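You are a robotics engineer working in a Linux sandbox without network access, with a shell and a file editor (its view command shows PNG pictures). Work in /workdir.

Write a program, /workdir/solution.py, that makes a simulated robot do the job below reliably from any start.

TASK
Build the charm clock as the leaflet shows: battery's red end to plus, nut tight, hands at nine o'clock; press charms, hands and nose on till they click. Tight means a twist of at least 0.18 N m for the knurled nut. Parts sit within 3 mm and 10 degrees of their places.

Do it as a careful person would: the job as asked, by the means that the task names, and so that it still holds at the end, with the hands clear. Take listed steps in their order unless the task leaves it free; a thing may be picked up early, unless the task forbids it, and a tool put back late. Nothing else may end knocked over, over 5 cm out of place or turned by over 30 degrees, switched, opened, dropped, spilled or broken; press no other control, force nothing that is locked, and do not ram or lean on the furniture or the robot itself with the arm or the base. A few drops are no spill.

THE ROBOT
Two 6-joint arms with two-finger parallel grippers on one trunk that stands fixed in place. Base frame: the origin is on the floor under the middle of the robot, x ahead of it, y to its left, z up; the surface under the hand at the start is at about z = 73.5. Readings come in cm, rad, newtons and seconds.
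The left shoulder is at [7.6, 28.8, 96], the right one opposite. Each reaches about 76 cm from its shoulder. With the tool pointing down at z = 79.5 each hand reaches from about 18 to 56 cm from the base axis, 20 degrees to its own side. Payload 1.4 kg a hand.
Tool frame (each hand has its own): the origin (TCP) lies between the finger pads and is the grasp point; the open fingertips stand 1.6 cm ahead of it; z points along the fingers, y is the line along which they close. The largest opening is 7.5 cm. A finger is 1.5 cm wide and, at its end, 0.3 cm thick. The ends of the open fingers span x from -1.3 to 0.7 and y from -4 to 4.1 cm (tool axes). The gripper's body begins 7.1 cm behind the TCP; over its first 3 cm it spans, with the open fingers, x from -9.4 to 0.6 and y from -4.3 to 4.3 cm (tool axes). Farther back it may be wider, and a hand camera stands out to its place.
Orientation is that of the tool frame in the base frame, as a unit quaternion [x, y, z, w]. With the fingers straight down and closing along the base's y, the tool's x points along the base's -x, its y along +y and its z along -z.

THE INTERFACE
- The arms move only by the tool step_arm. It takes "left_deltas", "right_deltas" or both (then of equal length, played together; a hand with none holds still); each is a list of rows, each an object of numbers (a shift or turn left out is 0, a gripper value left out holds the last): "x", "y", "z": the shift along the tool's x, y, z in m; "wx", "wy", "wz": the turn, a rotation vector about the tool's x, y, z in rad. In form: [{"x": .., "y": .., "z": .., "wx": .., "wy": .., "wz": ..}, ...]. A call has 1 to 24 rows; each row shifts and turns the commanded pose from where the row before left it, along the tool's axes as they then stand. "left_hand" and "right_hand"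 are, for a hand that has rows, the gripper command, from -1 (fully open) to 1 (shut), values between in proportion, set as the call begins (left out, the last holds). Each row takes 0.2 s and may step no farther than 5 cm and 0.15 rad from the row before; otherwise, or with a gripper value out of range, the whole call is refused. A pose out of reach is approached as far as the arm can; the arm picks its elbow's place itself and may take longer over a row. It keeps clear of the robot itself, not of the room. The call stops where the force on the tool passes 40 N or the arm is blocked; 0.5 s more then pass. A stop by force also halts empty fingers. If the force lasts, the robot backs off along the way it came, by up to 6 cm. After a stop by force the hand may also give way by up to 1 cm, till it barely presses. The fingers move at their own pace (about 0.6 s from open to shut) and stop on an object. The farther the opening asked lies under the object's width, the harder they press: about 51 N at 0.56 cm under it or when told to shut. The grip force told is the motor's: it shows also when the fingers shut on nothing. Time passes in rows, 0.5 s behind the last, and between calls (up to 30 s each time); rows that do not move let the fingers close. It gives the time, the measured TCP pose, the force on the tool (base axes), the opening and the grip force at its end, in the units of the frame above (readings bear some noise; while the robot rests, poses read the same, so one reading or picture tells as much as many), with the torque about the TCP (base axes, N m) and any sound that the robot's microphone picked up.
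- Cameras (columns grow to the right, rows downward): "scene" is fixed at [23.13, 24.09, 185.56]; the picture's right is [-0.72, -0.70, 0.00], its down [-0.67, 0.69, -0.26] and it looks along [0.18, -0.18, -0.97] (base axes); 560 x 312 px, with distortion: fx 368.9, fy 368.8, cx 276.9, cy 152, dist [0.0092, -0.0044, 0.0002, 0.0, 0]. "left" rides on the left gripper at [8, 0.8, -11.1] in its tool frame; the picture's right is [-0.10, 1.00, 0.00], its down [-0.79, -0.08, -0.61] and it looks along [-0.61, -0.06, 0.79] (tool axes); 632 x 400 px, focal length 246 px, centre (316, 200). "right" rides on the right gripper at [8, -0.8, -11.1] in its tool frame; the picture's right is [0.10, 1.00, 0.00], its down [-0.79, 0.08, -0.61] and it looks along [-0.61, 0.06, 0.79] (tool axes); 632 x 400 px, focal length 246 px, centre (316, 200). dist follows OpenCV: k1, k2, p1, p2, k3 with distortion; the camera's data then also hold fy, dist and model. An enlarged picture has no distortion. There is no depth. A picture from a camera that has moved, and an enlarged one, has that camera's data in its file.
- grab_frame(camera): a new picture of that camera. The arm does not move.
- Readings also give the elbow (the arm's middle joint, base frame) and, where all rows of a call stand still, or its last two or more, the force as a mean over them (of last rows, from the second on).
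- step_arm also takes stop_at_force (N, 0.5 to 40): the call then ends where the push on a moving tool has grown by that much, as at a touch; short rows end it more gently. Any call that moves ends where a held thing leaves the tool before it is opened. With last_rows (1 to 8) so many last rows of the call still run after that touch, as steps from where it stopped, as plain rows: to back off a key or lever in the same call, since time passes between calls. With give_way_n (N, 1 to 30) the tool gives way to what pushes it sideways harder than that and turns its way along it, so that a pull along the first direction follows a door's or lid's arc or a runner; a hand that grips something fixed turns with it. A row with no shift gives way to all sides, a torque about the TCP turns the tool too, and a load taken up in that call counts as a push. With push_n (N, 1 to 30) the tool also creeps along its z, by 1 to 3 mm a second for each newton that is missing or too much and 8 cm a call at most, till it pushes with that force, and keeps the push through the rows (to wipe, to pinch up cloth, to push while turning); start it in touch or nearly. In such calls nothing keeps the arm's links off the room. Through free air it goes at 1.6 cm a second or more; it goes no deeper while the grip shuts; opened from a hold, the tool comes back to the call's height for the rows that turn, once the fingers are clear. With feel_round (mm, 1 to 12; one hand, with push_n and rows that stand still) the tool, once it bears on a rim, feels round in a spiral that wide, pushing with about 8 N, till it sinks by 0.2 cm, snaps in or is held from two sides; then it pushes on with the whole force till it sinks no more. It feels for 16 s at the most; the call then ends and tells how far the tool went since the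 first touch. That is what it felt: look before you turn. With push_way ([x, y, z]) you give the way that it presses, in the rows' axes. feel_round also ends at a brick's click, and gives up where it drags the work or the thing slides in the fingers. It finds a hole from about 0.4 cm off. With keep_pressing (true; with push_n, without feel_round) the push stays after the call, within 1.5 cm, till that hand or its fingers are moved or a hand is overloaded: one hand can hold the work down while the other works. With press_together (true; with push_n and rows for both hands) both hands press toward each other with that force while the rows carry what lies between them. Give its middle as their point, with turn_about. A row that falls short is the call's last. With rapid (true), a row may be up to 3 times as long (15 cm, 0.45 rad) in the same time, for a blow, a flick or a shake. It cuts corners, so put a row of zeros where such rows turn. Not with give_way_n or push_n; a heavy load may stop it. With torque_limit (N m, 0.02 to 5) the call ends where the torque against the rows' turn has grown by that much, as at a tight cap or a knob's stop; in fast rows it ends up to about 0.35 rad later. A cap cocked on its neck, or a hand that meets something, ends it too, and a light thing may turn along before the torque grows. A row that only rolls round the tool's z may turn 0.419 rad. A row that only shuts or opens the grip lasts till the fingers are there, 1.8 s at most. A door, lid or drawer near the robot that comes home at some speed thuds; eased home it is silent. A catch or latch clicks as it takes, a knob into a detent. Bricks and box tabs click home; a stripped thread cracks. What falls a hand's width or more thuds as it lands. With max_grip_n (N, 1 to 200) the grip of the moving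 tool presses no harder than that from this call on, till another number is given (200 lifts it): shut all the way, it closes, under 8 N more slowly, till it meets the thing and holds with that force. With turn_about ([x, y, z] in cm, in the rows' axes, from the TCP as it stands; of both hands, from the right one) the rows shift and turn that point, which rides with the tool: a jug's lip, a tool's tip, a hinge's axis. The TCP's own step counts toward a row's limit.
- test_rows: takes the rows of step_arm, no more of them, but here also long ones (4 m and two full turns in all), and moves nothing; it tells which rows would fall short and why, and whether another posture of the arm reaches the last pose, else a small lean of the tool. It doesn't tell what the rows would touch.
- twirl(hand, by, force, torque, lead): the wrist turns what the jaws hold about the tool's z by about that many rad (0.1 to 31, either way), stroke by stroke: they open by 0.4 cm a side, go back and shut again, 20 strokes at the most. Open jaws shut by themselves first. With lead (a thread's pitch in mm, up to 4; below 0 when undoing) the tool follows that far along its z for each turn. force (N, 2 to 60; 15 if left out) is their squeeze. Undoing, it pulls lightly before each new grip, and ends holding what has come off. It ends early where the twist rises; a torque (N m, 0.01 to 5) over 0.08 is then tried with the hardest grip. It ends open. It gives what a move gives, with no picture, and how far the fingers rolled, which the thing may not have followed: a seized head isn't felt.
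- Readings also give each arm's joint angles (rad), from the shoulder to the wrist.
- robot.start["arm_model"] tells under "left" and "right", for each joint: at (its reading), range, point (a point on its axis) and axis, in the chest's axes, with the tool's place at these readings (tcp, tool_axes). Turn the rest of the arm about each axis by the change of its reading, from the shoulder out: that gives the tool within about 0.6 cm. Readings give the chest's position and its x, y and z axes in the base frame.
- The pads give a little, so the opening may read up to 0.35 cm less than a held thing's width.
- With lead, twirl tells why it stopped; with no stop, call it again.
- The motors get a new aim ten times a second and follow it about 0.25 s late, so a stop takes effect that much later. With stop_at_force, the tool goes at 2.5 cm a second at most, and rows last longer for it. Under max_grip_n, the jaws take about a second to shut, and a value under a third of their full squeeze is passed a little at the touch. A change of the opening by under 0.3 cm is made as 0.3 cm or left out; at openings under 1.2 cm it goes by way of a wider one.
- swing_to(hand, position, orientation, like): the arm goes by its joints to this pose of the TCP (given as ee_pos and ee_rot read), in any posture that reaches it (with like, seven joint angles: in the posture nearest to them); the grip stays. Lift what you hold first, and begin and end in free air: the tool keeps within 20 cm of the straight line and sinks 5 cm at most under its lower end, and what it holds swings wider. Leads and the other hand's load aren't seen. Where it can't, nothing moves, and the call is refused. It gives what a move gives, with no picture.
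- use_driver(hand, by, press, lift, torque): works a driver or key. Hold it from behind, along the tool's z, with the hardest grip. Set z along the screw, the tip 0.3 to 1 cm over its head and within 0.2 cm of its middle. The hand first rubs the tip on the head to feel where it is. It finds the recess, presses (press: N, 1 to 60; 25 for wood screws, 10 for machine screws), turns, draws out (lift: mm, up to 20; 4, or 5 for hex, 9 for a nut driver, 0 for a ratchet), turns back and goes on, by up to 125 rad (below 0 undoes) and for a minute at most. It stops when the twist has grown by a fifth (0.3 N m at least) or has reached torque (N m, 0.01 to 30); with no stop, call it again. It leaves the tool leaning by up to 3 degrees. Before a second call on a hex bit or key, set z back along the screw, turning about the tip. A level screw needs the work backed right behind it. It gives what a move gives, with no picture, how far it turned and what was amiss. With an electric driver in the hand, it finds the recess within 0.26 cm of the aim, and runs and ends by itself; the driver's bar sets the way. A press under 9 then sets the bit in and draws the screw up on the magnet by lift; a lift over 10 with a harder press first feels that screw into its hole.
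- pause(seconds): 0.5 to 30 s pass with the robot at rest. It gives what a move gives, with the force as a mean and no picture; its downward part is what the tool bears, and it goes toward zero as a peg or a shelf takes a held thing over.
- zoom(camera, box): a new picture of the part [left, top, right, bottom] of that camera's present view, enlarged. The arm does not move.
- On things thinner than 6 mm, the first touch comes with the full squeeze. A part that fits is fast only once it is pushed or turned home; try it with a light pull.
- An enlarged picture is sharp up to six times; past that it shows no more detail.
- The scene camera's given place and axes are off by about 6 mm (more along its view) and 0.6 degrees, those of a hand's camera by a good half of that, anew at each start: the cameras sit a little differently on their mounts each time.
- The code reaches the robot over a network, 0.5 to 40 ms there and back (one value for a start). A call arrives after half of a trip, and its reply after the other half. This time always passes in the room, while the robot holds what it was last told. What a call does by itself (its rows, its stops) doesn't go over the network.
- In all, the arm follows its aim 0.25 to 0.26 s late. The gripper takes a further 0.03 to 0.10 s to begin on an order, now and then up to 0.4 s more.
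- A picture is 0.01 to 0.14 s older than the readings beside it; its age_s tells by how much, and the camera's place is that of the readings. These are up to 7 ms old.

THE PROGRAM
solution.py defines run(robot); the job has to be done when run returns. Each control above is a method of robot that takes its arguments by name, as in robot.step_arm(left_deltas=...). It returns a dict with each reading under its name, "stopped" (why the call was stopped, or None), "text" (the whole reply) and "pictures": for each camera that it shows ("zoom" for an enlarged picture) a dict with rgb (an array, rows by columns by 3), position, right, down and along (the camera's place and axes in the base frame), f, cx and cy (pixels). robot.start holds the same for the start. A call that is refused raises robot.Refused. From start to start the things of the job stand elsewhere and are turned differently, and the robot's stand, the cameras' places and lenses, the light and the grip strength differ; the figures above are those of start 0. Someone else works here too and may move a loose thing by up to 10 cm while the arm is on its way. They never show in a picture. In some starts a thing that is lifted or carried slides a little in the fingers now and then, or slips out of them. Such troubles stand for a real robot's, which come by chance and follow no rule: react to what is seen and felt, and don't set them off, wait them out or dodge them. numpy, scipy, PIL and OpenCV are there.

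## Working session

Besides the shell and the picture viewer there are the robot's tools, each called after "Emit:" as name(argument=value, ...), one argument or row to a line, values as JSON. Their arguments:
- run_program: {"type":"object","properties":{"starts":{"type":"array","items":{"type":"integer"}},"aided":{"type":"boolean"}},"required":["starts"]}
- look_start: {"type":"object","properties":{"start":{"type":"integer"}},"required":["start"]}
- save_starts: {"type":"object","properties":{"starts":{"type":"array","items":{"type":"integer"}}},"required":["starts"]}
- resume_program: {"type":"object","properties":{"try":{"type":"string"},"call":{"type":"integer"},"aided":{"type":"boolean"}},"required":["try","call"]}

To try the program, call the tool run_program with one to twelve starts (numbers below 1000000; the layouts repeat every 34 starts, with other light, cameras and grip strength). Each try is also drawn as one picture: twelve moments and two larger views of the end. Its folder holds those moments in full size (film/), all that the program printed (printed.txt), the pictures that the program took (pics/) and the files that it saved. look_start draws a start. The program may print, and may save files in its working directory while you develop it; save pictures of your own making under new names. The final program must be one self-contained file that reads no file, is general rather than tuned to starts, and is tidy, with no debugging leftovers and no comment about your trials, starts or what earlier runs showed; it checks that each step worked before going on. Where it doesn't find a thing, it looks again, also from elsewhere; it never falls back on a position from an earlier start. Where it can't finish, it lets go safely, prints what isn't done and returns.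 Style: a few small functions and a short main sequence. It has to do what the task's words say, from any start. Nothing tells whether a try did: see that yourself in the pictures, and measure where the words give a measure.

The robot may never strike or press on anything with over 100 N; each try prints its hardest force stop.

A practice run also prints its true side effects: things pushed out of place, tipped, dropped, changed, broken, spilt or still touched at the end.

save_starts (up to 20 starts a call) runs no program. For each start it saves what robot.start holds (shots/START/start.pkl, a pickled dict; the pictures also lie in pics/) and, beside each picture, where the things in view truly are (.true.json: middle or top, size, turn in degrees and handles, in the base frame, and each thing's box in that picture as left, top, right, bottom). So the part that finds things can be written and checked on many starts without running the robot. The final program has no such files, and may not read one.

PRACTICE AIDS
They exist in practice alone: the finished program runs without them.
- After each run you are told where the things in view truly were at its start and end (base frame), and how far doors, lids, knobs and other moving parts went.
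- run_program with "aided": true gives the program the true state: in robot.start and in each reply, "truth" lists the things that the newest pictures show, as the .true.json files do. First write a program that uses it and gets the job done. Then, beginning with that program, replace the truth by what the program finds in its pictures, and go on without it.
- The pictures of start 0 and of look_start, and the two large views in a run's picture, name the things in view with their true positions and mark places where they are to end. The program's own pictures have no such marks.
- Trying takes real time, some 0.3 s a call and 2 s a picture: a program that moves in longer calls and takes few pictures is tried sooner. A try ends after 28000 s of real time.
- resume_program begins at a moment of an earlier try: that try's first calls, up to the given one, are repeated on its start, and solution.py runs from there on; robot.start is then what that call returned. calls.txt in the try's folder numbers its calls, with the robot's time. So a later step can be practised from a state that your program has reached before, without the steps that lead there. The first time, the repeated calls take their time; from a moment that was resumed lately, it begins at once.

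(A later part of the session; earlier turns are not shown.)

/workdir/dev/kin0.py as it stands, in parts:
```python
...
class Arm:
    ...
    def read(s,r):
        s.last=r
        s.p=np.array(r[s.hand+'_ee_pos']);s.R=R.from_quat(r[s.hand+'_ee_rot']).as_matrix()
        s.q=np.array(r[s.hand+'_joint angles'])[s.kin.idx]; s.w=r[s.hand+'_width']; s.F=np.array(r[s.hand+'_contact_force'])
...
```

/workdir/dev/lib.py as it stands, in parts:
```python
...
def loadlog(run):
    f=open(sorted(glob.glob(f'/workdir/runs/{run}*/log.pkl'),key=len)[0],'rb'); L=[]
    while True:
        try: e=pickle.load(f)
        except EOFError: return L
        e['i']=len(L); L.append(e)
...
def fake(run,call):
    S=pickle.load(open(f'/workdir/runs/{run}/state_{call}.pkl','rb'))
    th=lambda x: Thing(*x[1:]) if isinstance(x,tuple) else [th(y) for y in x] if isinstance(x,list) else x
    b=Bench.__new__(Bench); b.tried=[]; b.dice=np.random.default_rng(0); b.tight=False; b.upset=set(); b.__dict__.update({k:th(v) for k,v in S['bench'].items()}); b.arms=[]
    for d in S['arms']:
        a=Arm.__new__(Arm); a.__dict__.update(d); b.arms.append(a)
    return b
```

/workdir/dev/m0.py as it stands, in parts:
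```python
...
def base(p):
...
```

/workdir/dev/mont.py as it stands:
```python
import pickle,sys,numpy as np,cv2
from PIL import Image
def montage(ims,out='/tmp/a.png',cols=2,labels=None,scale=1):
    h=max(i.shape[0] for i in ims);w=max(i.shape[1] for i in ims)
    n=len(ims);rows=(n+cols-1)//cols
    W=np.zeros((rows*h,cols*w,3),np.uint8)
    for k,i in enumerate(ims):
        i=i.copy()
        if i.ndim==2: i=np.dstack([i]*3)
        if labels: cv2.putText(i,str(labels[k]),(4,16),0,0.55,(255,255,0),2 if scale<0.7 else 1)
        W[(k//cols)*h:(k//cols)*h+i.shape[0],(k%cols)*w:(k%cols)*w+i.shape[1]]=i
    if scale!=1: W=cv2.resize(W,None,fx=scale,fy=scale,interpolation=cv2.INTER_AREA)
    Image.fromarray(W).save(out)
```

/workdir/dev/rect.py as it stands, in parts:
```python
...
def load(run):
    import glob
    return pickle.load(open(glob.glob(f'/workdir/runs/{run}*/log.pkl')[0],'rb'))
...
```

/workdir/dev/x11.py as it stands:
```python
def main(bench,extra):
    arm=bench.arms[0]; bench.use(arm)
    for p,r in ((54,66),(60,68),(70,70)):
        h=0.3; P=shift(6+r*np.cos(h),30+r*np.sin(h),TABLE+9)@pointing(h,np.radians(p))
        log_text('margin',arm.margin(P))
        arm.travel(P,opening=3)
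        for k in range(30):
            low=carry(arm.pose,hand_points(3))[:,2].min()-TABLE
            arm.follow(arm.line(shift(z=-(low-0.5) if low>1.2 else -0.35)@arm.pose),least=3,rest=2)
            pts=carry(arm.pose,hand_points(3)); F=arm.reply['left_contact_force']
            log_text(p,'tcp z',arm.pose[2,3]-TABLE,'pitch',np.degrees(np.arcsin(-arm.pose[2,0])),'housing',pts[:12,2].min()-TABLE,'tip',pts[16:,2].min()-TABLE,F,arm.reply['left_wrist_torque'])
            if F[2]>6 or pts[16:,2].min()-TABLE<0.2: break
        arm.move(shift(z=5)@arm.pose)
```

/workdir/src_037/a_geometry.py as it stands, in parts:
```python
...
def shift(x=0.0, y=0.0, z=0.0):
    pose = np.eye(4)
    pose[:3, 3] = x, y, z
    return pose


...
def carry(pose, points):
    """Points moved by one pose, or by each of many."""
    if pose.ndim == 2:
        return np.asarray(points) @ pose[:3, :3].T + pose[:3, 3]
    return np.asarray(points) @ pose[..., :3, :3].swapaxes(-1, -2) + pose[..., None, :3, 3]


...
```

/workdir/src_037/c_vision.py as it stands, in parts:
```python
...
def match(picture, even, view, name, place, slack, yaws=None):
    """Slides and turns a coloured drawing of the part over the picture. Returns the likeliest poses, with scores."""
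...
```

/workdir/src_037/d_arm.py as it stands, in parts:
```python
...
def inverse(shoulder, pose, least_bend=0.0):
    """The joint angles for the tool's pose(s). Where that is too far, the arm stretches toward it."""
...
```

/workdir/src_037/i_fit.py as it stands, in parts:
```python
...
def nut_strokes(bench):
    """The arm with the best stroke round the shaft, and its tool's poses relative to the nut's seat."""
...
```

View /tmp/a.png

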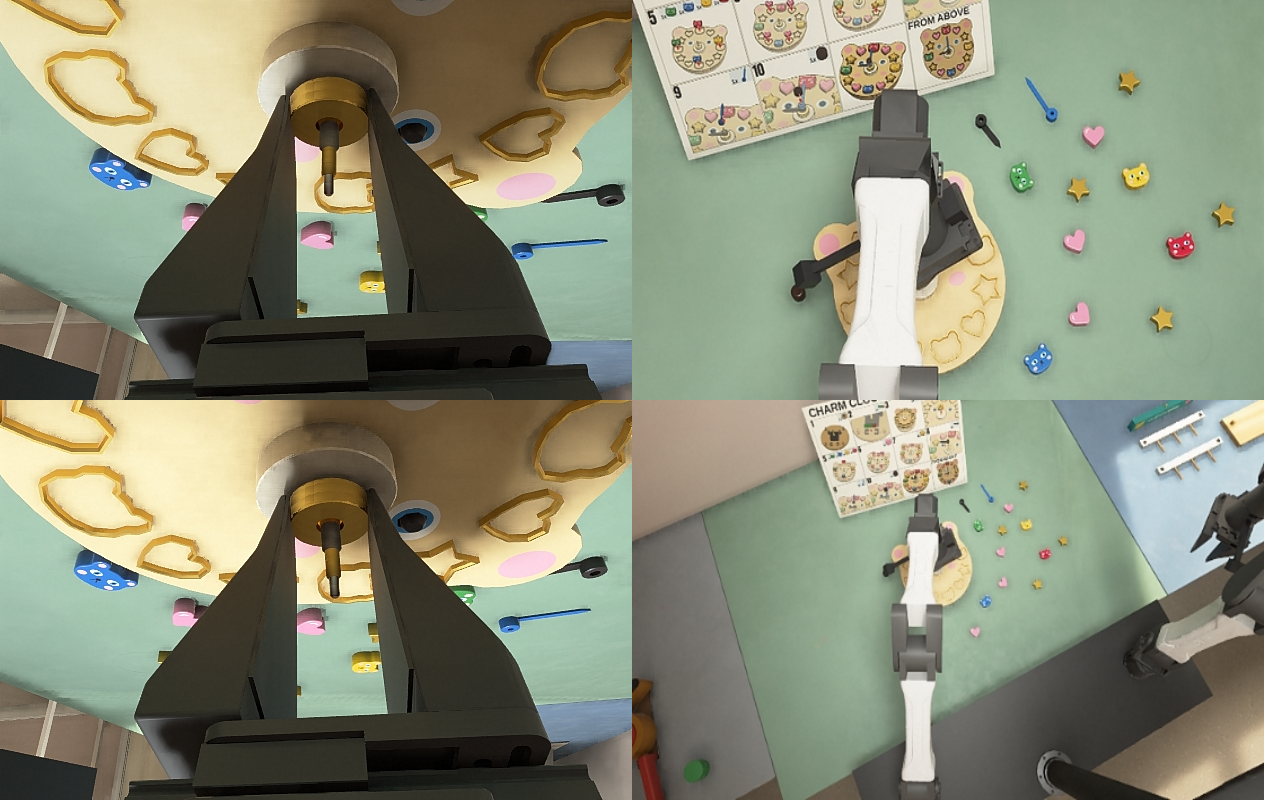

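```bash
cd /workdir; cat > dev/r16.py <<'EOF'
exec(open('/workdir/dev/lib.py').read())
import os
out={}
for run in sorted(glob.glob('/workdir/runs/03[6-7]_start*')):
    run=os.path.basename(run); L=loadlog(run)
    out[run]=[{k:(v if k!='reply' else {a:b for a,b in v.items() if a!='truth'}) for k,v in e.items() if k not in('truth',)} for e in L if e['kind']=='step']
pickle.dump(out,open('/tmp/steps.pkl','wb'))
EOF
python dev/r16.py; cat > dev/r17.py <<'EOF'
exec(open('/workdir/dev/lib.py').read())
S=pickle.load(open('/tmp/steps.pkl','rb')); R=[]
for run,L in S.items():
    by={e['call']:e for e in L}; rows=[]
    for l in open(f'/workdir/runs/{run}/text.txt'):
        m=re.match(r'\[(\d+)\] screw \S+ \S+ \[(.*?)\]',l)
        if m:
            e=by[int(m[1])]; d=np.array(m[2].split(),float); q=np.degrees(e['reading']); rows.append([q[2],q[3],norm(d[:2]),d[2]])
    rows=np.array(rows); R.append(rows)
    print(run,e['side'],len(rows),'bend',np.percentile(rows[:,0],[0,50]).round(),'dip max',rows[:,1].max().round(),'dev',np.percentile(rows[:,2],[50,100]),'z',rows[:,3].min(),'off',np.degrees(e['offsets']).round(1))
R=np.vstack(R)
for a in range(15,75,5):
    r=R[(R[:,0]>=a)&(R[:,0]<a+5)]
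    if len(r): print(a,len(r),np.percentile(r[:,2],[50,90,100]),np.percentile(r[:,3],[0,10,50]))
EOF
python dev/r17.py
```

```text
036_start1 left 40 bend [50. 57.] dip max 62.0 dev [0.12 0.26] z -0.26 off [-0.   0.2 -0.2  1.7  0.2 -2.6]
036_start10 left 41 bend [69. 76.] dip max 59.0 dev [0.11 0.4 ] z -0.2 off [-0.   0.1 -0.  -2.4  0.7 -1.4]
036_start11 left 41 bend [46. 50.] dip max 71.0 dev [0.11 0.37] z -0.19 off [ 0.   0.7 -0.4  0.1 -3.3  2.9]
036_start13 left 39 bend [68. 70.] dip max 56.0 dev [0.18 0.42] z -0.21 off [0.  0.  0.  0.5 0.2 1.9]
036_start14 left 46 bend [37. 41.] dip max 70.0 dev [0.1  0.36] z -0.17 off [-0.  -0.2  0.2 -0.7  0.9 -0.7]
036_start15 left 55 bend [88. 94.] dip max 47.0 dev [0.11 0.34] z -0.16 off [ 0.   0.4 -0.1  1.3 -0.6  1.1]
036_start16 left 46 bend [77. 79.] dip max 52.0 dev [0.11 0.33] z -0.26 off [-0.   0.   0.5  1.4  0.5 -2.6]
036_start17 left 39 bend [46. 50.] dip max 67.0 dev [0.14 0.42] z -0.29 off [-0.   0.2  0.   3.3  2.5  2.6]
036_start3 left 48 bend [74. 82.] dip max 53.0 dev [0.09 0.23] z -0.19 off [ 0.  -0.5  0.2  1.  -0.9  1.9]
036_start6 left 41 bend [64. 65.] dip max 58.0 dev [0.08 0.32] z -0.21 off [-0.   0.   0.3  1.5  0.7 -0.9]
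036_start7 left 37 bend [84. 86.] dip max 47.0 dev [0.22 0.41] z -0.19 off [-0.  -0.   0.1  2.7  1.3  3.4]Traceback (most recent call last):
  File "/workdir/dev/r17.py", line 10, in <module>
    print(run,e['side'],len(rows),'bend',np.percentile(rows[:,0],[0,50]).round(),'dip max',rows[:,1].max().round(),'dev',np.percentile(rows[:,2],[50,100]),'z',rows[:,3].min(),'off',np.degrees(e['offsets']).round(1))
                                                       ~~~~^^^^^
IndexError: too many indices for array: array is 1-dimensional, but 2 were indexed
```

```bash
cd /workdir; sed -i 's/    rows=np.array(rows); R.append(rows)/    if not rows: continue\n    rows=np.array(rows); R.append(rows)/' dev/r17.py; python dev/r17.py | tail -n +12
```

```text
037_start11 left 49 bend [46. 51.] dip max 71.0 dev [0.1  0.46] z -0.17 off [ 0.   0.7 -0.6  0.3 -3.4  2.8]
037_start16 left 46 bend [76. 79.] dip max 52.0 dev [0.07 0.41] z -0.2 off [-0.   0.1  0.4  1.4  0.6 -2.7]
037_start34 left 48 bend [51. 53.] dip max 59.0 dev [0.11 0.54] z -0.26 off [-0.   0.  -0.2  4.6  0.5  0.5]
037_start36 left 50 bend [64. 67.] dip max 55.0 dev [0.09 0.33] z -0.26 off [ 0.  -0.2  0.3  3.6 -1.7 -1.2]
037_start38 left 53 bend [57. 60.] dip max 62.0 dev [0.12 0.4 ] z -0.2 off [-0.  -0.2  0.1 -1.   1.7  0.9]
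037_start39 left 38 bend [39. 43.] dip max 73.0 dev [0.1  0.28] z -0.25 off [-0.  -0.2  0.2  0.3  0.1 -1.9]
037_start42 left 64 bend [34. 39.] dip max 71.0 dev [0.13 0.53] z -0.25 off [-0.   0.1  0.1 -0.9  3.1 -0.2]
037_start46 left 41 bend [73. 75.] dip max 55.0 dev [0.18 0.46] z -0.2 off [-0.  -0.   0.3 -0.2  0.6 -1.4]
037_start51 left 58 bend [47. 50.] dip max 66.0 dev [0.11 0.26] z -0.27 off [-0.   0.1 -0.   3.6  2.7  2.5]
037_start52 left 37 bend [43. 45.] dip max 66.0 dev [0.1  0.29] z -0.18 off [-0.  -0.   0.1  0.8 -0.8 -0.7]
037_start53 left 48 bend [70. 73.] dip max 58.0 dev [0.13 0.39] z -0.19 off [-0.   0.   0.6 -2.7 -2.1 -3.1]
037_start9 left 120 bend [19. 51.] dip max 85.0 dev [0.38 3.57] z -3.07 off [ 0.   0.4 -1.1 -3.6  1.3  7.1]
15 1 [0.64 0.64 0.64] [0.03 0.03 0.03]
20 9 [1.33 2.62 3.57] [-3.07 -2.37 -1.02]
25 5 [1.08 1.14 1.15] [-0.62 -0.4   0.03]
30 11 [0.63 1.36 1.54] [-1.15 -0.9  -0.21]
35 69 [0.13 0.61 1.64] [-0.87 -0.18 -0.11]
40 68 [0.11 0.27 1.75] [-0.39 -0.17 -0.13]
45 118 [0.11 0.31 1.1 ] [-0.39 -0.22 -0.14]
50 198 [0.14 0.38 1.17] [-0.33 -0.22 -0.15]
55 89 [0.15 0.37 0.61] [-0.25 -0.17 -0.11]
60 60 [0.12 0.24 0.41] [-0.26 -0.21 -0.13]
65 82 [0.11 0.25 0.41] [-0.23 -0.19 -0.13]
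70 99 [0.13 0.24 0.46] [-0.24 -0.17 -0.11]
```

```bash
cd /workdir; cat runs/0{29,31,32,34,36,37}_start*/text.txt | grep " truth " | grep -oE "\], \[[0-9.]+, [0-9.]+\], -?[0-9.]+, [0-9]+\)" | awk '{print $2,$3,$5}' | sort | uniq -c | sort -rn | head -30; grep -E " truth .*\[77\.[3-9], 78\.[4-9]\]" runs/0{29,31,32,34,36,37}_start*/text.txt | cut -c1-200 | head
```

```text
    501 [77.2, 78.3], 0)
     53 [76.6, 78.3], 0)
     52 [78.8, 79.7], 0)
     39 [79.4, 80.3], 0)
      4 [74.7, 76.1], 1)
      4 [74.6, 76.2], 7)
      3 [74.7, 76.2], 4)
      3 [74.7, 76.2], 3)
      2 [80.3, 81.2], 0)
      2 [77.3, 78.4], 0)
      2 [74.7, 76.2], 2)
      2 [74.6, 76.2], 9)
      2 [74.6, 76.2], 10)
      1 [77.5, 78.6], 0)
      1 [74.7, 76.4], 4)
      1 [74.7, 76.4], 3)
      1 [74.7, 76.3], 5)
      1 [74.7, 76.3], 3)
      1 [74.7, 76.3], 2)
      1 [74.7, 76.1], 88)
      1 [74.7, 76.1], 3)
      1 [74.7, 76.1], 2)
      1 [74.6, 76.5], 14)
      1 [74.6, 76.4], 7)
      1 [74.6, 76.4], 20)
      1 [74.6, 76.3], 8)
      1 [74.6, 76.3], 14)
      1 [74.6, 76.2], 8)
      1 [74.6, 76.2], 78)
      1 [74.6, 76.2], 5)
runs/029_start4/text.txt:[532] truth [([45.4, -3.3, 77.9], [77.3, 78.4], -91.0, 0)] [45.59 -3.32 77.16] -91.71
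runs/029_start5/text.txt:[724] truth [([42.1, 5.6, 77.9], [77.3, 78.4], -94.0, 0)] [42.02  5.44 77.15] -93.99
runs/037_start9/text.txt:[1163] truth [([55.6, -0.1, 78.0], [77.5, 78.6], 49.0, 0)] [56.13 -0.26 77.25] 121.71
```

```bash
cd /workdir; cat > dev/r18.py <<'EOF'
exec(open('/workdir/dev/lib.py').read())
S=pickle.load(open('/tmp/steps.pkl','rb')); R=[]
for run,L in S.items():
    by={e['call']:e for e in L}; step=None; rows=[]
    for l in open(f'/workdir/runs/{run}/text.txt'):
        m=re.match(r'\[(\d+)\] STEP (\d+)',l)
        if m: step=int(m[2])
        m=re.match(r'\[(\d+)\] +(near|down|touch) \[(.*?)\]',l)
        if m and int(m[1]) in by:
            e=by[int(m[1])]; d=np.array(m[3].split(),float); q=np.degrees(e['reading']); rows.append([q[2],norm(d[:2]),d[2],m[2]=='near',step])
    rows=np.array(rows); R.append(rows)
    print(run,len(rows),'bend',np.percentile(rows[:,0],[0,10,50]).round(),'n<35',(rows[:,0]<35).sum(),sorted(set(rows[rows[:,0]<35,4].astype(int).tolist())))
R=np.vstack(R)
for a in list(range(15,60,5))+[60,80]:
    r=R[(R[:,0]>=a)&(R[:,0]<a+(5 if a<60 else 20))&(R[:,3]==0)&(R[:,4]>2)&(R[:,4]<15)]
    if len(r): print(a,len(r),np.percentile(r[:,1],[50,90,100]),np.percentile(r[:,2],[0,10,50]))
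EOF
python dev/r18.py
```

```text
036_start1 112 bend [47. 49. 63.] n<35 0 []
036_start10 113 bend [54. 55. 63.] n<35 0 []
036_start11 168 bend [42. 47. 60.] n<35 0 []
036_start13 95 bend [51. 55. 68.] n<35 0 []
036_start14 142 bend [43. 56. 62.] n<35 0 []
036_start15 123 bend [62. 65. 78.] n<35 0 []
036_start16 127 bend [51. 56. 76.] n<35 0 []
036_start17 185 bend [42. 44. 55.] n<35 0 []
036_start3 96 bend [46. 52. 69.] n<35 0 []
036_start6 123 bend [52. 56. 62.] n<35 0 []
036_start7 102 bend [54. 61. 78.] n<35 0 []
036_start9 49 bend [37. 40. 44.] n<35 0 []
037_start11 156 bend [47. 54. 63.] n<35 0 []
037_start16 128 bend [51. 60. 68.] n<35 0 []
037_start34 116 bend [51. 54. 70.] n<35 0 []
037_start36 221 bend [46. 50. 64.] n<35 0 []
037_start38 122 bend [55. 57. 62.] n<35 0 []
037_start39 105 bend [44. 45. 61.] n<35 0 []
037_start42 68 bend [41. 49. 67.] n<35 0 []
037_start46 145 bend [56. 59. 72.] n<35 0 []
037_start51 206 bend [41. 46. 52.] n<35 0 []
037_start52 126 bend [49. 52. 60.] n<35 0 []
037_start53 131 bend [54. 58. 73.] n<35 0 []
037_start9 157 bend [22. 41. 58.] n<35 8 [12, 15]
20 2 [5.52 7.19 7.61] [-11.3   -9.57  -2.65]
25 3 [2.82 4.8  5.3 ] [-3.3  -2.14  2.5 ]
40 56 [2.   3.5  4.35] [-0.4   1.1   2.95]
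45 134 [1.42 3.69 8.97] [-1.7   0.53  2.75]
50 97 [1.26 3.27 9.86] [-0.9  -0.04  1.1 ]
55 241 [1.17 2.89 5.7 ] [-1.   0.1  1.5]
60 805 [0.99 2.82 8.01] [-4.7  0.2  1.5]
80 146 [0.82 2.28 3.61] [-0.4   0.3   1.35]
```

```bash
cd /workdir; cat > dev/t.py <<'EOF'
exec(open('/workdir/dev/lib.py').read())
S=pickle.load(open('/tmp/steps.pkl','rb'))
for run in ('037_start9','037_start42','037_start39'):
    L=S[run]; by={e['call']:e for e in L}; n=0
    for l in open(f'/workdir/runs/{run}/text.txt'):
        m=re.match(r'\[(\d+)\] (screw \S+ \S+|nut grip \S+) \[(.*?)\]',l)
        if m:
            e=by[int(m[1])]; d=np.array(m[3].split(),float); q=np.degrees(e['reading'])
            if q[2]<40 and n<14: n+=1; print(run,m[1],m[2],q.round(),d,e['reply']['left_contact_force'],'pitch',np.degrees(np.arcsin(-e['pose'][2,0])).round())
for run,call in (('037_start9',196),('037_start42',182),('037_start39',215),('036_start14',161),('037_start52',183)):
    b=fake(run,call)
    for least in (0.12,0.17,0.2):
        exec(open('/workdir/src/i_fit.py').read().replace('> 0.12\n',f'> {least}\n'))
        arm,tools=nut_strokes(b); J=np.degrees(inverse(arm.shoulder,shift(*carry(b.base.pose,[0,0,4.75]))@tools))
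        print(run,least,arm.side,len(tools),np.degrees(np.arcsin(-tools[0][2,0])).round(),J.min(0).round(),J.max(0).round())
EOF
python dev/t.py
```

```text
037_start9 232 nut grip 2.46 [-30.  68.  39.  69.  16.  56.] [-0.07  0.02 -0.02] [-1.8, 0.2, 0.3] pitch 20.0
037_start9 235 screw 0 0.02 [-27.  70.  36.  72. -20. -72.] [-0.56  0.07 -0.54] [-3.9, 0.6, 8.1] pitch 20.0
037_start9 245 nut grip 2.44 [-30.  68.  39.  69.  16.  56.] [-0.06  0.06 -0.21] [-1.1, 0.8, 3.6] pitch 20.0
037_start9 256 screw 3 0.05 [-27.  69.  38.  70. -20. -71.] [-0.16 -0.17 -0.09] [-1.8, -0.5, 6.8] pitch 20.0
037_start9 268 nut grip 2.44 [-30.  68.  38.  70.  16.  56.] [ 0.02 -0.04  0.39] [0.0, 1.1, 0.0] pitch 20.0
037_start9 270 screw 2 0.01 [-30.  67.  39.  69.  16.  53.] [-0.11  0.05 -0.07] [-0.1, -0.9, 6.4] pitch 20.0
037_start9 273 screw 0 0.07 [-27.  70.  35.  72. -20. -71.] [-0.05 -0.26 -0.14] [-2.2, 0.5, 6.2] pitch 20.0
037_start9 281 nut grip 2.46 [-30.  69.  37.  70.  16.  56.] [ 0.13  0.08 -0.06] [-2.2, -0.2, 1.5] pitch 20.0
037_start9 284 screw 0 0.04 [-26.  71.  35.  72. -21. -72.] [-0.77  0.08 -0.87] [-3.6, 0.7, 4.1] pitch 20.0
037_start9 292 nut grip 2.44 [-30.  68.  37.  70.  17.  56.] [-0.06  0.05  0.26] [-0.5, 1.0, 0.8] pitch 20.0
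037_start9 295 screw 0 0.04 [-26.  71.  33.  74. -20. -71.] [-0.63  0.05 -0.69] [0.6, 0.0, 9.7] pitch 20.0
037_start9 305 nut grip 2.48 [-30.  69.  38.  69.  16.  56.] [ 0.01  0.11 -0.02] [0.4, 0.1, 0.7] pitch 20.0
037_start9 308 screw 0 0.01 [-26.  72.  33.  74. -21. -72.] [-1.03  0.17 -1.15] [-4.1, 0.2, 6.8] pitch 20.0
037_start9 320 nut grip 2.36 [-30.  69.  35.  72.  16.  56.] [-0.01  0.03  0.82] [-1.1, 0.2, 0.0] pitch 20.0
037_start42 277 screw 0 0.04 [-34.  68.  40.  69.  -1.  34.] [-0.01  0.15 -0.14] [-4.2, 3.8, 8.2] pitch 5.0
037_start42 278 screw 0 0.03 [-37.  68.  40.  69.  -7. -34.] [ 0.04  0.15 -0.09] [2.3, -0.8, 6.3] pitch 5.0
037_start42 293 screw 1 0.04 [-34.  68.  40.  69.  -0.  35.] [-0.06  0.07 -0.11] [1.8, 0.6, 7.8] pitch 6.0
037_start42 294 screw 0 -0.06 [-35.  70.  36.  70.  -3.   7.] [-0.04  0.1  -0.01] [0.9, 1.3, 0.2] pitch 5.0
037_start42 295 screw 3 0.13 [-35.  69.  37.  69.  -3.   6.] [-0.06  0.08 -0.07] [3.3, -1.3, 6.9] pitch 6.0
037_start42 296 screw 2 0.13 [-35.  69.  37.  69.  -3.   3.] [-0.07  0.06 -0.07] [0.1, 0.9, 6.3] pitch 6.0
037_start42 297 screw 1 0.07 [-36.  70.  36.  70.  -4.  -1.] [-0.1   0.08 -0.14] [-2.5, 2.6, 6.4] pitch 5.0
037_start42 298 screw 0 -0.11 [-36.  70.  36.  70.  -4.  -3.] [-0.01  0.11  0.03] [2.1, -0.4, -0.7] pitch 5.0
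037_start42 299 screw 3 0.09 [-36.  69.  37.  69.  -4.  -7.] [-0.05  0.08 -0.08] [3.6, -0.8, 7.1] pitch 6.0
037_start42 300 screw 2 0.04 [-36.  69.  37.  69.  -5. -11.] [-0.08  0.07 -0.13] [-0.2, 0.5, 8.1] pitch 5.0
037_start42 301 screw 1 0.05 [-36.  69.  37.  70.  -5. -14.] [-0.08  0.07 -0.09] [0.0, 1.6, 5.8] pitch 5.0
037_start42 302 screw 0 -0.04 [-37.  68.  38.  69.  -6. -21.] [-0.01  0.14  0.02] [0.7, -1.1, -0.1] pitch 6.0
037_start42 303 screw 3 0.07 [-37.  69.  38.  69.  -6. -24.] [-0.06  0.08 -0.1 ] [0.6, 1.1, 7.0] pitch 5.0
037_start42 304 screw 2 0.12 [-37.  68.  38.  69.  -6. -27.] [-0.06  0.07 -0.08] [-0.3, 0.2, 5.7] pitch 5.0
037_start39 280 screw 0 0.05 [-30.  68.  40.  66.  -6. -36.] [-0.03 -0.1  -0.16] [-2.7, 1.1, 4.7] pitch 8.0
037_start39 292 screw 0 0.03 [-28.  68.  39.  66.   4.  33.] [ 0.06  0.02 -0.09] [0.9, -1.6, 7.0] pitch 8.0
037_start39 305 screw 0 0.07 [-28.  68.  39.  66.   4.  34.] [ 0.02 -0.01 -0.14] [-1.1, 0.6, 6.3] pitch 8.0
037_start39 318 screw 0 0.03 [-28.  68.  39.  66.   4.  33.] [ 0.11  0.04 -0.13] [-4.1, 1.7, 5.5] pitch 8.0
037_start9 0.12 left 38 20.0 [-30.  59.  38.  44. -19. -65.] [-27.  69.  58.  66.  18.  64.]
037_start9 0.17 left 39 26.0 [-32.  53.  44.  32. -24. -66.] [-25.  65.  71.  62.  24.  68.]
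037_start9 0.2 left 36 26.0 [-32.  53.  50.  32. -24. -62.] [-25.  63.  71.  56.  22.  61.]
037_start42 0.12 left 64 6.0 [ -39.   59.   38.   66.   -6. -106.] [-33.  68.  56.  68.   5. 105.]
037_start42 0.17 left 62 9.0 [ -38.   60.   49.   60.   -9. -104.] [-34.  63.  53.  68.   8. 103.]
037_start42 0.2 left 61 9.0 [ -38.   60.   49.   60.   -9. -100.] [-34.  63.  53.  68.   8. 103.]
037_start39 0.12 left 63 9.0 [ -31.   64.   39.   65.   -9. -107.] [-27.  68.  45.  73.   8. 103.]
037_start39 0.17 left 48 11.0 [-30.  62.  44.  57. -12. -80.] [-28.  65.  49.  69.  11.  79.]
037_start39 0.2 left 46 17.0 [-30.  55.  48.  44. -17. -79.] [-28.  63.  64.  66.  16.  77.]
036_start14 0.12 right 65 6.0 [  35.   57.   43.   65.   -5. -106.] [ 41.  66.  60.  66.   6. 108.]
036_start14 0.17 left 62 9.0 [ -38.   60.   48.   60.   -9. -104.] [-35.  63.  53.  69.   8. 103.]
036_start14 0.2 left 60 9.0 [ -38.   61.   48.   60.   -9. -100.] [-35.  63.  53.  68.   8.  99.]
037_start52 0.12 left 64 6.0 [ -41.   58.   41.   65.   -6. -106.] [-35.  67.  58.  66.   5. 105.]
037_start52 0.17 left 62 9.0 [ -40.   59.   51.   59.   -9. -104.] [-36.  61.  55.  68.   8. 103.]
037_start52 0.2 left 60 9.0 [ -40.   59.   51.   59.   -9. -100.] [-36.  61.  55.  67.   8.  99.]
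```

```bash
cd /workdir; awk -F'[][]' '$2>=80 && $2<=156' runs/037_start51/text.txt | cut -c1-190 | head -50; echo; awk -F'[][]' '$2>=855 && $2<=972' runs/037_start11/text.txt | grep -v -E "^\[[0-9]+\] +(near|down|touch)" | cut -c1-170 | head -50
```

```text
[83] hover nut 0.83 0.56 0.82 [ 0.19 -0.12 -0.05] -4.96 z -0.07
[86]    round 0.86 by reading [-0.08 -0.09 -0.13] seen [-0.07 -0.01 -0.09]
[89] gripped 2.36 2.5 [ 0.32 -0.16  0.35] 56.6
[90] held nut [0.1, 0.84, 0.84, 0.85, 0.02, 0.02, 0.02, 0.85, 0.84, 0.84] [-0.19  0.17 -0.36  0.35  0.35 16.63] 2.36
[90]    grasp error [ 0.04 -0.22  0.28] tips 0.57
[93] held nut [0.77] [ 0.    0.   -0.   -0.1  -0.09  0.31] 2.38
[94] put [-0.19  0.3  -0.21] [-0.8, 1.3, 1.0]
[97] route nose [70.27  3.65] 4.49 left [36. 12.] pitch 54.0 width 1.74
[99] hover nose 0.21 0.46 0.0 [ 7.96 -8.2  -0.15] -0.41 z -0.16
[104] route nose [70.48  3.53] 13.54 left [36. 12.] pitch 51.0 width 1.74
[106] hover nose 0.79 0.43 0.81 [ 0.28 -0.14 -0.09] -0.41 z -0.12
[109]    round 0.38 by reading [-0.02 -0.16 -0.15] seen [-0.08 -0.21 -0.21]
[113]    round 0.34 by reading [ 0.09  0.12 -0.23] seen [ 0.03  0.08 -0.19]
[117]    round 0.7 by reading [ 0.76 -0.44  2.63] seen [ 0.68 -0.34  2.66]
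[118] route nose [70.9   3.35] 14.52 left [36. 12.] pitch 51.0 width 1.74
[120] hover nose 0.35 0.39 0.68 [ 0.25 -0.04 -0.05] 0.39 z -0.13
[123]    round 0.0 by reading [ 0.3  -0.21  0.54] seen [ 0.32 -0.19  0.54]
[124]    >> stopped in row 6 (left hand): the arm was blocked (hand on something outside); the commanded pose is now the measured one
[124] TROUBLE the left arm met something
[128] clock 0.91 [ 0.01 -0.02  0.04 -0.03  0.01 -0.03] z 0.04
[128] route nose [71.15  3.31] 15.47 left [36. 12.] pitch 51.0 width 1.74
[130] hover nose 0.0 0.0 0.0 [0.   0.   0.13] -5.69 z 0.0
[135] route nose [70.26  3.3 ] 4.45 left [36. 12.] pitch 54.0 width 1.74
[137] hover nose 0.86 0.4 0.86 [ 0.49 -0.31 -0.05] 0.44 z -0.07
[140]    round 0.09 by reading [ 0.04 -0.13 -0.1 ] seen [ 0.03 -0.15 -0.08]
[143] gripped 1.62 1.74 [-0.03 -0.28 -0.2 ] 58.2
[144] held nose [0.4, 0.4, 0.4, 0.41, 0.09, 0.09, 0.09, 0.01, 0.01, 0.02] [ 0.01  0.09  0.03 -0.03 -0.23  0.53] 1.62
[144]    grasp error [ 0.08 -0.18 -0.13] tips 0.22
[145]    >> stopped in row 8 (left hand): the arm was blocked; the commanded pose is now the measured one
[145] TROUBLE the left arm met something
[149] held nose [0.4, 0.5, 0.5, 0.5, 0.51, 0.51, 0.5, 0.05, 0.05, 0.05] [ 0.19 -0.17  0.12 -0.26 -1.14 -0.24] 1.62
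[150] put [-0.1   0.09 -0.2 ] [-0.1, 1.2, 2.5]
[155] clock 0.9 [-0.03 -0.01 -0.08 -0.08  0.05  0.17] z -0.04
[155] SNAP near
[155] STEP 0 battery
[155] route battery [66.6  14.89] 3.3 left [32. 16.] pitch 36.0 width 4.9

[855] truth [([41.4, -7.2, 77.8], [77.2, 78.3], 55.0, 0)] [40.84 -7.39 77.08] -18.27
[855] SNAP star
[855] STEP 14 star
[855] route star [ 17.13 -15.51] 3.03 right [ 24. -12.] pitch -6.0 width 2.85
[858] hover star 0.0 0.0 0.0 [0.   0.14 0.06] -19.34 z 0.0
[867] route star [ 17.21 -15.49] 2.98 right [ 24. -12.] pitch -12.0 width 2.85
[868]    >> right hand out of reach, approached as far as the arm can: row 7 (row 7: the arm would meet the robot's body; short by 1.4 cm and 0.0 rad)
[868] TROUBLE the right arm met something
[871] clock 0.86 [-0.11  0.16  0.06  0.14 -0.01  0.17] z -0.01
[871] route star [ 17.21 -15.49] 3.48 right [ 24. -12.] pitch -12.0 width 2.85
[874] hover star 0.0 0.0 0.0 [0.   0.14 0.11] -18.98 z 0.0
[876]    >> right hand out of reach, approached as far as the arm can: row 1 (row 1: the arm would meet the robot's body; short by 0.3 cm and 0.0 rad)
[876] TROUBLE the right arm met something
[878]    >> right hand out of reach, approached as far as the arm can: row 1 (row 1: the arm would meet the robot's body; short by 0.8 cm and 0.0 rad)
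[882] clock 0.88 [ 0.04 -0.03 -0.01 -0.01 -0.03  0.08] z -0.02
[891] route star [ 17.13 -15.48] 4.03 right [ 24. -12.] pitch -6.0 width 2.85
[892]    >> right hand out of reach, approached as far as the arm can: row 9 (row 9: the arm would meet the robot's body; short by 0.6 cm and 0.0 rad)
[892] TROUBLE the right arm met something
[894]    >> right hand out of reach, approached as far as the arm can: row 1 (row 1: the arm would meet the robot's body; short by 0.3 cm and 0.0 rad)
[898] clock 0.86 [ 0.02 -0.01  0.04 -0.   -0.05 -0.11] z 0.02
[898] route star [ 17.13 -15.48] 4.53 right [ 24. -12.] pitch -6.0 width 2.85
[901] hover star 0.0 0.0 0.0 [0.   0.14 0.1 ] -19.44 z 0.0
[910] route star [ 17.17 -15.45] 4.26 right [ 24. -12.] pitch -30.0 width 2.85
[911]    >> right hand out of reach, approached as far as the arm can: row 8 (row 8: the arm would meet the robot's body; short by 2.4 cm and 0.0 rad)
[911] TROUBLE the right arm met something
[914] clock 0.87 [-0.04 -0.02 -0.02 -0.05  0.1  -0.04] z -0.0
[914] route star [ 17.17 -15.45] 4.76 right [ 24. -12.] pitch -30.0 width 2.85
[917] hover star 0.94 0.5 0.95 [ 0.37  0.21 -0.  ] -0.34 z -0.12
[920]    round 0.94 by reading [ 0.07  0.12 -0.07] seen [0.05 0.09 0.05]
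[923] gripped 2.74 2.85 [0.1  0.07 0.07] 52.6
[924] held star [0.91] [-0.02  0.   -0.02  0.15 -0.02 -0.34] 2.74
[924]    grasp error [ 0.08 -0.02  0.07] tips 0.67
[927] held star [0.92] [ 0.02  0.   -0.07  0.13 -0.66 -0.01] 2.74
[928] put [ 0.27 -0.05 -0.3 ] [-0.6, -0.5, 0.8]
[931] route star [ 24.27 -12.05] 0.02 left final pitch 6.0 width 2.85
[935] hover star 0.89 0.4 0.88 [-0.11 -0.14  0.15] 72.1 z 0.15
[938]    round 0.89 by reading [-0.03 -0.28  0.09] seen [-0.02 -0.27  0.14]
[942]    round 0.9 by reading [ 0.12 -0.06  0.39] seen [ 0.11 -0.06  0.42]
[946]    round 0.86 by reading [-0.3   0.19 -0.36] seen [-0.27  0.23 -0.37]
[950]    round 0.9 by reading [ 0.11  0.24 -0.09] seen [ 0.11  0.19 -0.08]
[953] gripped 2.74 2.85 [0.18 0.03 0.09] 52.5
[954] held star [0.85] [-0.    0.12 -0.12 -0.04 -0.05 -1.2 ] 2.74
[954]    grasp error [-0.01  0.08  0.04] tips 0.64
[957] clock 0.53 [ 0.11 -0.09 -0.05 -0.11 -0.39 -0.28] z -0.05
[958] held star [0.92] [ 0.   -0.04 -0.03 -0.05  0.07  0.06] 2.74
[964] clock 0.56 [ 0.04 -0.09 -0.08 -0.08 -0.02 -0.09] z -0.13
[964]    MISS star left aim [0. 0.] miss [0.76 0.12 2.35] tips 0.67
[965]    press 8 [-1.0, 1.4, 10.8] False
[966]    press 16 [-1.1, 0.8, 18.7] True
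[971] clock 0.53 [-0.01  0.1   0.18  0.17  0.05  0.08] z 0.04
```

```bash
cd /workdir; awk -F'[][]' '$2>=671 && $2<=986' runs/037_start51/text.txt | grep -E "route|MISS|TROUBLE|grasp error|put|press|gripped" | cut -c1-170 | head -70; echo; awk -F'[][]' '$2>=1395 && $2<=1486' runs/037_start9/text.txt | grep -v -E "^\[[0-9]+\] +(near|down|touch)" | cut -c1-170 | head -30
```

```text
[671] route heart [ 45.32 -14.45] 1.41 left final pitch 30.0 width 2.4
[683] gripped 0.0 2.4 [-0.06 -0.28  0.41] 30.2
[686] route heart [ 45.43 -14.86] 1.51 left final pitch 30.0 width 2.4
[706] gripped 2.32 2.4 [-0.18 -0.1  -0.2 ] 55.9
[707]    grasp error [-0.24 -0.23 -0.2 ] tips 0.41
[710] route heart [ 46.07 -15.51] 2.58 left final pitch 30.0 width 2.4
[720] route heart [ 51.8  -12.41] 2.85 right [40. -8.] pitch 0.0 width 2.4
[735] gripped 2.32 2.4 [-0.58 -0.22 -0.2 ] 56.0
[736]    grasp error [ 0.05  0.07 -0.05] tips 0.54
[740] put [ 0.03 -0.08 -0.05] [0.2, -0.6, 2.2]
[743] route heart [40.03 -8.08] 1.78 left final pitch -18.0 width 2.4
[754] gripped 2.32 2.4 [ 0.04  0.14 -0.  ] 57.6
[755]    grasp error [-0.04  0.01 -0.1 ] tips 0.5
[768]    MISS heart left aim [0. 0.] miss [-2.46 -1.73  4.91] tips 0.51
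[780]    MISS heart left aim [1.   0.86] miss [1.02 0.45 4.61] tips 0.53
[781]    press 8 [-1.4, 0.5, 10.8] False
[782]    press 16 [4.1, -2.6, 19.1] False
[783]    press 22 [3.8, -2.0, 23.2] False
[794]    MISS heart left aim [0.49 0.64] miss [0.71 0.61 4.9 ] tips 0.49
[795]    press 8 [-0.1, 1.7, 10.0] False
[796]    press 16 [3.3, -1.2, 18.5] False
[797]    press 22 [4.3, -0.9, 22.6] False
[807]    MISS heart left aim [0.14 0.33] miss [0.45 0.14 5.44] tips 0.51
[818]    MISS heart left aim [-0.09  0.26] miss [1.85 0.64 5.15] tips 0.52
[828]    MISS heart left aim [-1.01 -0.06] miss [-0.37 -1.33  5.45] tips 0.51
[838]    MISS heart left aim [-0.83  0.61] miss [-1.9   3.85  4.36] tips 0.52
[849]    MISS heart left aim [ 0.12 -0.39] miss [1.4  0.81 5.12] tips 0.52
[859]    MISS heart left aim [-0.58 -0.8 ] miss [-0.96 -1.26  4.33] tips 0.49
[860]    press 8 [-2.7, 0.6, 11.7] False
[861]    press 16 [0.7, -1.7, 20.2] False
[862]    press 22 [2.5, -3.4, 25.3] False
[864] TROUBLE the heart does not go on
[869] put [0.14 0.2  0.08] [-1.5, 1.7, 2.7]
[874] route heart [28.14  0.2 ] 2.78 left final pitch -18.0 width 2.4
[882] gripped 2.36 2.4 [-0.32  0.3  -0.17] 53.3
[883]    grasp error [-0.24  0.26 -0.13] tips 0.47
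[892]    MISS heart left aim [0. 0.] miss [ 3.7  -0.2   4.82] tips 0.51
[902]    MISS heart left aim [-1.   0.1] miss [-2.36 -0.38  4.15] tips 0.48
[912]    MISS heart left aim [0.   0.29] miss [-0.08  0.79  5.14] tips 0.43
[922]    MISS heart left aim [ 0.04 -0.1 ] miss [ 2.42 -1.38  6.19] tips 0.43
[932]    MISS heart left aim [-0.96  0.59] miss [-0.73 -1.65  5.61] tips 0.42
[943]    MISS heart left aim [-0.6   1.41] miss [-0.28  2.04  5.09] tips 0.41
[948] TROUBLE the heart has slid too deep between the fingers
[953] put [-0.46  0.21  0.11] [-0.7, 0.9, 1.6]
[958] route heart [27.54  0.21] 3.11 right final pitch 42.0 width 2.4
[968] gripped 2.32 2.4 [ 0.17 -0.05 -0.04] 56.6
[969]    grasp error [ 0.07 -0.11 -0.05] tips 0.54
[978]    MISS heart right aim [0. 0.] miss [0.54 0.37 0.88] tips 0.55
[979]    press 8 [-3.4, -3.7, 11.1] False
[980]    press 16 [-2.5, -2.6, 3.9] True
[986] route heart [ 46.08 -15.71] 1.68 left final pitch 30.0 width 2.4

[1395] truth [] [52.28  7.16 80.28] -94.74
[1395] SNAP minute hand
[1395] STEP 17 nose
[1395] TROUBLE the nose is out of reach
[1397] clock 0.93 [ 0.04 -0.19  0.08  0.19 -0.25 -0.21] z 0.06
[1415] route nose [57.56 19.28] 2.74 left final pitch -24.0 width 1.74
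[1417] hover nose 0.62 0.46 0.02 [ 0.84 -0.13 -0.32] -5.73 z -0.38
[1417] route nose [58.4  19.16] 12.74 left [36. 20.] pitch -18.0 width 1.74
[1419] hover nose 0.46 0.43 0.64 [-0.29  0.07 -0.3 ] 0.08 z -0.68
[1422]    round 0.53 by reading [0.09 0.   0.24] seen [ 0.23 -0.03  0.2 ]
[1426]    round 0.55 by reading [0.18 0.37 0.18] seen [0.16 0.39 0.2 ]
[1430]    round 0.54 by reading [-0.21 -0.12  0.21] seen [-0.24 -0.08  0.18]
[1434]    round 0.04 by reading [-0.02 -0.13  0.17] seen [-0.02 -0.14  0.17]
[1437] gripped 1.63 1.74 [-0.04 -0.15  0.18] 58.3
[1438] held nose [0.36, 0.35, 0.36, 0.36, 0.28, 0.26, 0.26, 0.33, 0.32, 0.33] [-0.04  0.07  0.02 -0.02 -0.06 -0.39] 1.63
[1438]    grasp error [ 0.07 -0.19  0.15] tips 0.5
[1442] held nose [0.3, 0.28, 0.33, 0.29, 0.34, 0.34, 0.34, 0.28, 0.28, 0.29] [-0.01 -0.08  0.    0.   -0.02  0.26] 1.63
[1443] put [-0.04  0.14 -0.16] [0.9, -0.4, 1.6]
[1446] route nose [35.96 20.14] 0.82 left final pitch 24.0 width 1.74
[1448] hover nose 0.71 0.44 0.38 [-0.37 -0.48 -0.37] -129.29 z -0.37
[1451]    round 0.54 by reading [-0.23  0.01 -0.18] seen [-0.3   0.07 -0.05]
[1454] gripped 1.64 1.74 [-0.22  0.18 -0.04] 53.5
[1455] held nose [0.79] [-0.05  0.04  0.03  0.15 -0.13 -0.45] 1.64
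[1455]    grasp error [ 0.2  -0.13 -0.08] tips 0.27
[1458] clock 0.93 [ 0.09  0.1  -0.1  -0.29  0.05  0.18] z -0.04
[1459] held nose [0.97] [ 0.05 -0.05  0.05 -0.09 -0.11 -0.04] 1.64
[1467] clock 0.93 [-0.05  0.01 -0.1  -0.01  0.15  0.03] z -0.15
[1467]    MISS nose left aim [0. 0.] miss [ 4.68 -2.75  5.62] tips 0.22
[1471] clock 0.93 [ 0.04 -0.04  0.09 -0.04 -0.08 -0.1 ] z -0.05
[1472] held nose [0.99] [-0.01  0.01 -0.01 -0.08 -0.03  0.41] 1.64
```

```bash
cd /workdir; awk -F'[][]' '$2>=755 && $2<=796' runs/037_start51/text.txt | cut -c1-170 | head -50; cat dev/show2.py; python dev/show2.py 037_start51 2 1 755,759,760,768,780,794
```

```text
[755] held heart [0.62] [ 0.05 -0.02  0.01  0.03 -0.03  0.53] 2.32
[755]    grasp error [-0.04  0.01 -0.1 ] tips 0.5
[758] clock 0.86 [ 0.08 -0.   -0.13 -0.18 -0.16 -0.13] z -0.05
[759] held heart [0.48, 0.5, 0.5, 0.4, 0.45, 0.47, 0.38, 0.18, 0.19, 0.14] [-0.01  0.   -0.01 -0.02  0.01  0.07] 2.32
[760]    near [ 1.7  7.1 15.5  1.  -0.2  0.2] F [0.2, 0.3, 0.5] 
[761]    down [-0.5  0.9 11.   0.4 -0.3 -0.1] F [2.8, -1.4, -0.3] 
[762]    down [ 0.8  1.3 11.6  0.6 -0.3 -0.2] F [-2.0, 1.2, 0.1] 
[763]    down [ 2.9  4.6 16.   1.2 -0.6  0.1] F [-2.3, 1.5, -0.2] 
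[764]    down [ 0.5 -3.2  4.2 -0.7 -0.3  0.1] F [-1.1, 1.6, 1.9] 
[765]    down [-0.  -2.4  3.1 -0.6  0.1 -0. ] F [0.1, -0.6, 6.9] 
[766]    down [ 0.1 -2.1  2.7 -0.1 -0.2 -0.4] F [-2.2, 0.1, 7.3] 
[767]    down [ 0.1 -2.1  2.7 -0.1 -0.2 -0.4] F [-1.0, 1.2, 7.3] 
[767]    touch [ 0.1 -2.1  2.7 -0.1 -0.2 -0.4] F [-1.0, 1.2, 7.3] 
[768] clock 0.88 [-0.16  0.03 -0.2  -0.2   0.16  0.09] z -0.25
[768]    MISS heart left aim [0. 0.] miss [-2.46 -1.73  4.91] tips 0.51
[772] clock 0.87 [ 0.1   0.04  0.25  0.15 -0.05 -0.02] z -0.0
[773] held heart [0.64] [ 0.   -0.   -0.02 -0.02  0.02 -0.01] 2.32
[774]    near [ 0.8  2.5 13.   0.7 -0.6  0.1] F [0.1, -0.2, 0.3] 
[775]    down [-0.2 -0.   7.3  0.   0.   0. ] F [-1.4, 0.1, 0.6] 
[776]    down [ 0.4  0.1  3.9  0.  -0.1 -0. ] F [1.5, -1.2, 5.3] 
[777]    down [ 0.6 -0.3  3.2  0.2 -0.1 -0.1] F [-3.0, 0.1, 4.0] 
[778]    down [ 1.   0.4  3.7 -0.1  0.1 -0.1] F [1.1, -2.8, 5.2] 
[779]    down [ 0.9  0.   2.7 -0.  -0.  -0.2] F [2.1, -1.4, 7.5] 
[779]    touch [ 0.   1.   2.7 -0.  -0.  -0.2] F [2.1, -1.4, 7.5] 
[780] clock 0.89 [ 0.04 -0.01 -0.18 -0.05 -0.05 -0.04] z -0.18
[780]    MISS heart left aim [1.   0.86] miss [1.02 0.45 4.61] tips 0.53
[781]    press 8 [-1.4, 0.5, 10.8] False
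[782]    press 16 [4.1, -2.6, 19.1] False
[783]    press 22 [3.8, -2.0, 23.2] False
[787] clock 0.86 [-0.    0.01  0.2   0.09 -0.03  0.  ] z 0.02
[788] held heart [0.53, 0.52, 0.28, 0.48, 0.45, 0.41, 0.47, 0.51, 0.34, 0.21] [-0.02 -0.01  0.05  0.01  0.06 -2.19] 2.32
[789]    near [-0.2  1.8 11.9 -0.   0.1 -0.1] F [-2.5, 1.0, -0.1] 
[790]    down [-0.   0.3  5.8  0.2  0.   0.1] F [3.1, -1.7, -0.2] 
[791]    down [-0.1 -0.2  4.1  0.3 -0.  -0.1] F [-3.7, 2.3, 1.4] 
[792]    down [-0.  -0.2  4.3  0.   0.1 -0.1] F [-3.2, 3.2, 0.7] 
[793]    down [ 1.2 -0.   2.9 -0.  -0.2 -0.1] F [1.2, -2.0, 6.8] 
[793]    touch [ 0.6  0.5  2.9 -0.  -0.2 -0.1] F [1.2, -2.0, 6.8] 
[794] clock 0.86 [ 0.12 -0.03 -0.19 -0.08  0.01 -0.01] z -0.18
[794]    MISS heart left aim [0.49 0.64] miss [0.71 0.61 4.9 ] tips 0.49
[795]    press 8 [-0.1, 1.7, 10.0] False
[796]    press 16 [3.3, -1.2, 18.5] False
from lib import *
# show2.py run cols scale call,call,...
run,cols,scale=sys.argv[1],int(sys.argv[2]),float(sys.argv[3]); calls=list(map(int,sys.argv[4].split(',')))
P={e['call']:e for e in pics(loadlog(run))}; ims=[]
for c in calls:
    if c not in P: print('no',c); continue
    e=P[c]; im=cv2.resize(rgbof(e),(int(632*scale),int(400*scale)),interpolation=cv2.INTER_AREA); cv2.putText(im,f"{c} {e['tag']}",(3,12),0,0.45,(255,255,0)); ims.append(im)
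while len(ims)%cols: ims.append(ims[0]*0)
cv2.imwrite('/tmp/a.png',np.vstack([np.hstack(ims[i:i+cols]) for i in range(0,len(ims),cols)])[...,::-1])
no 760
```

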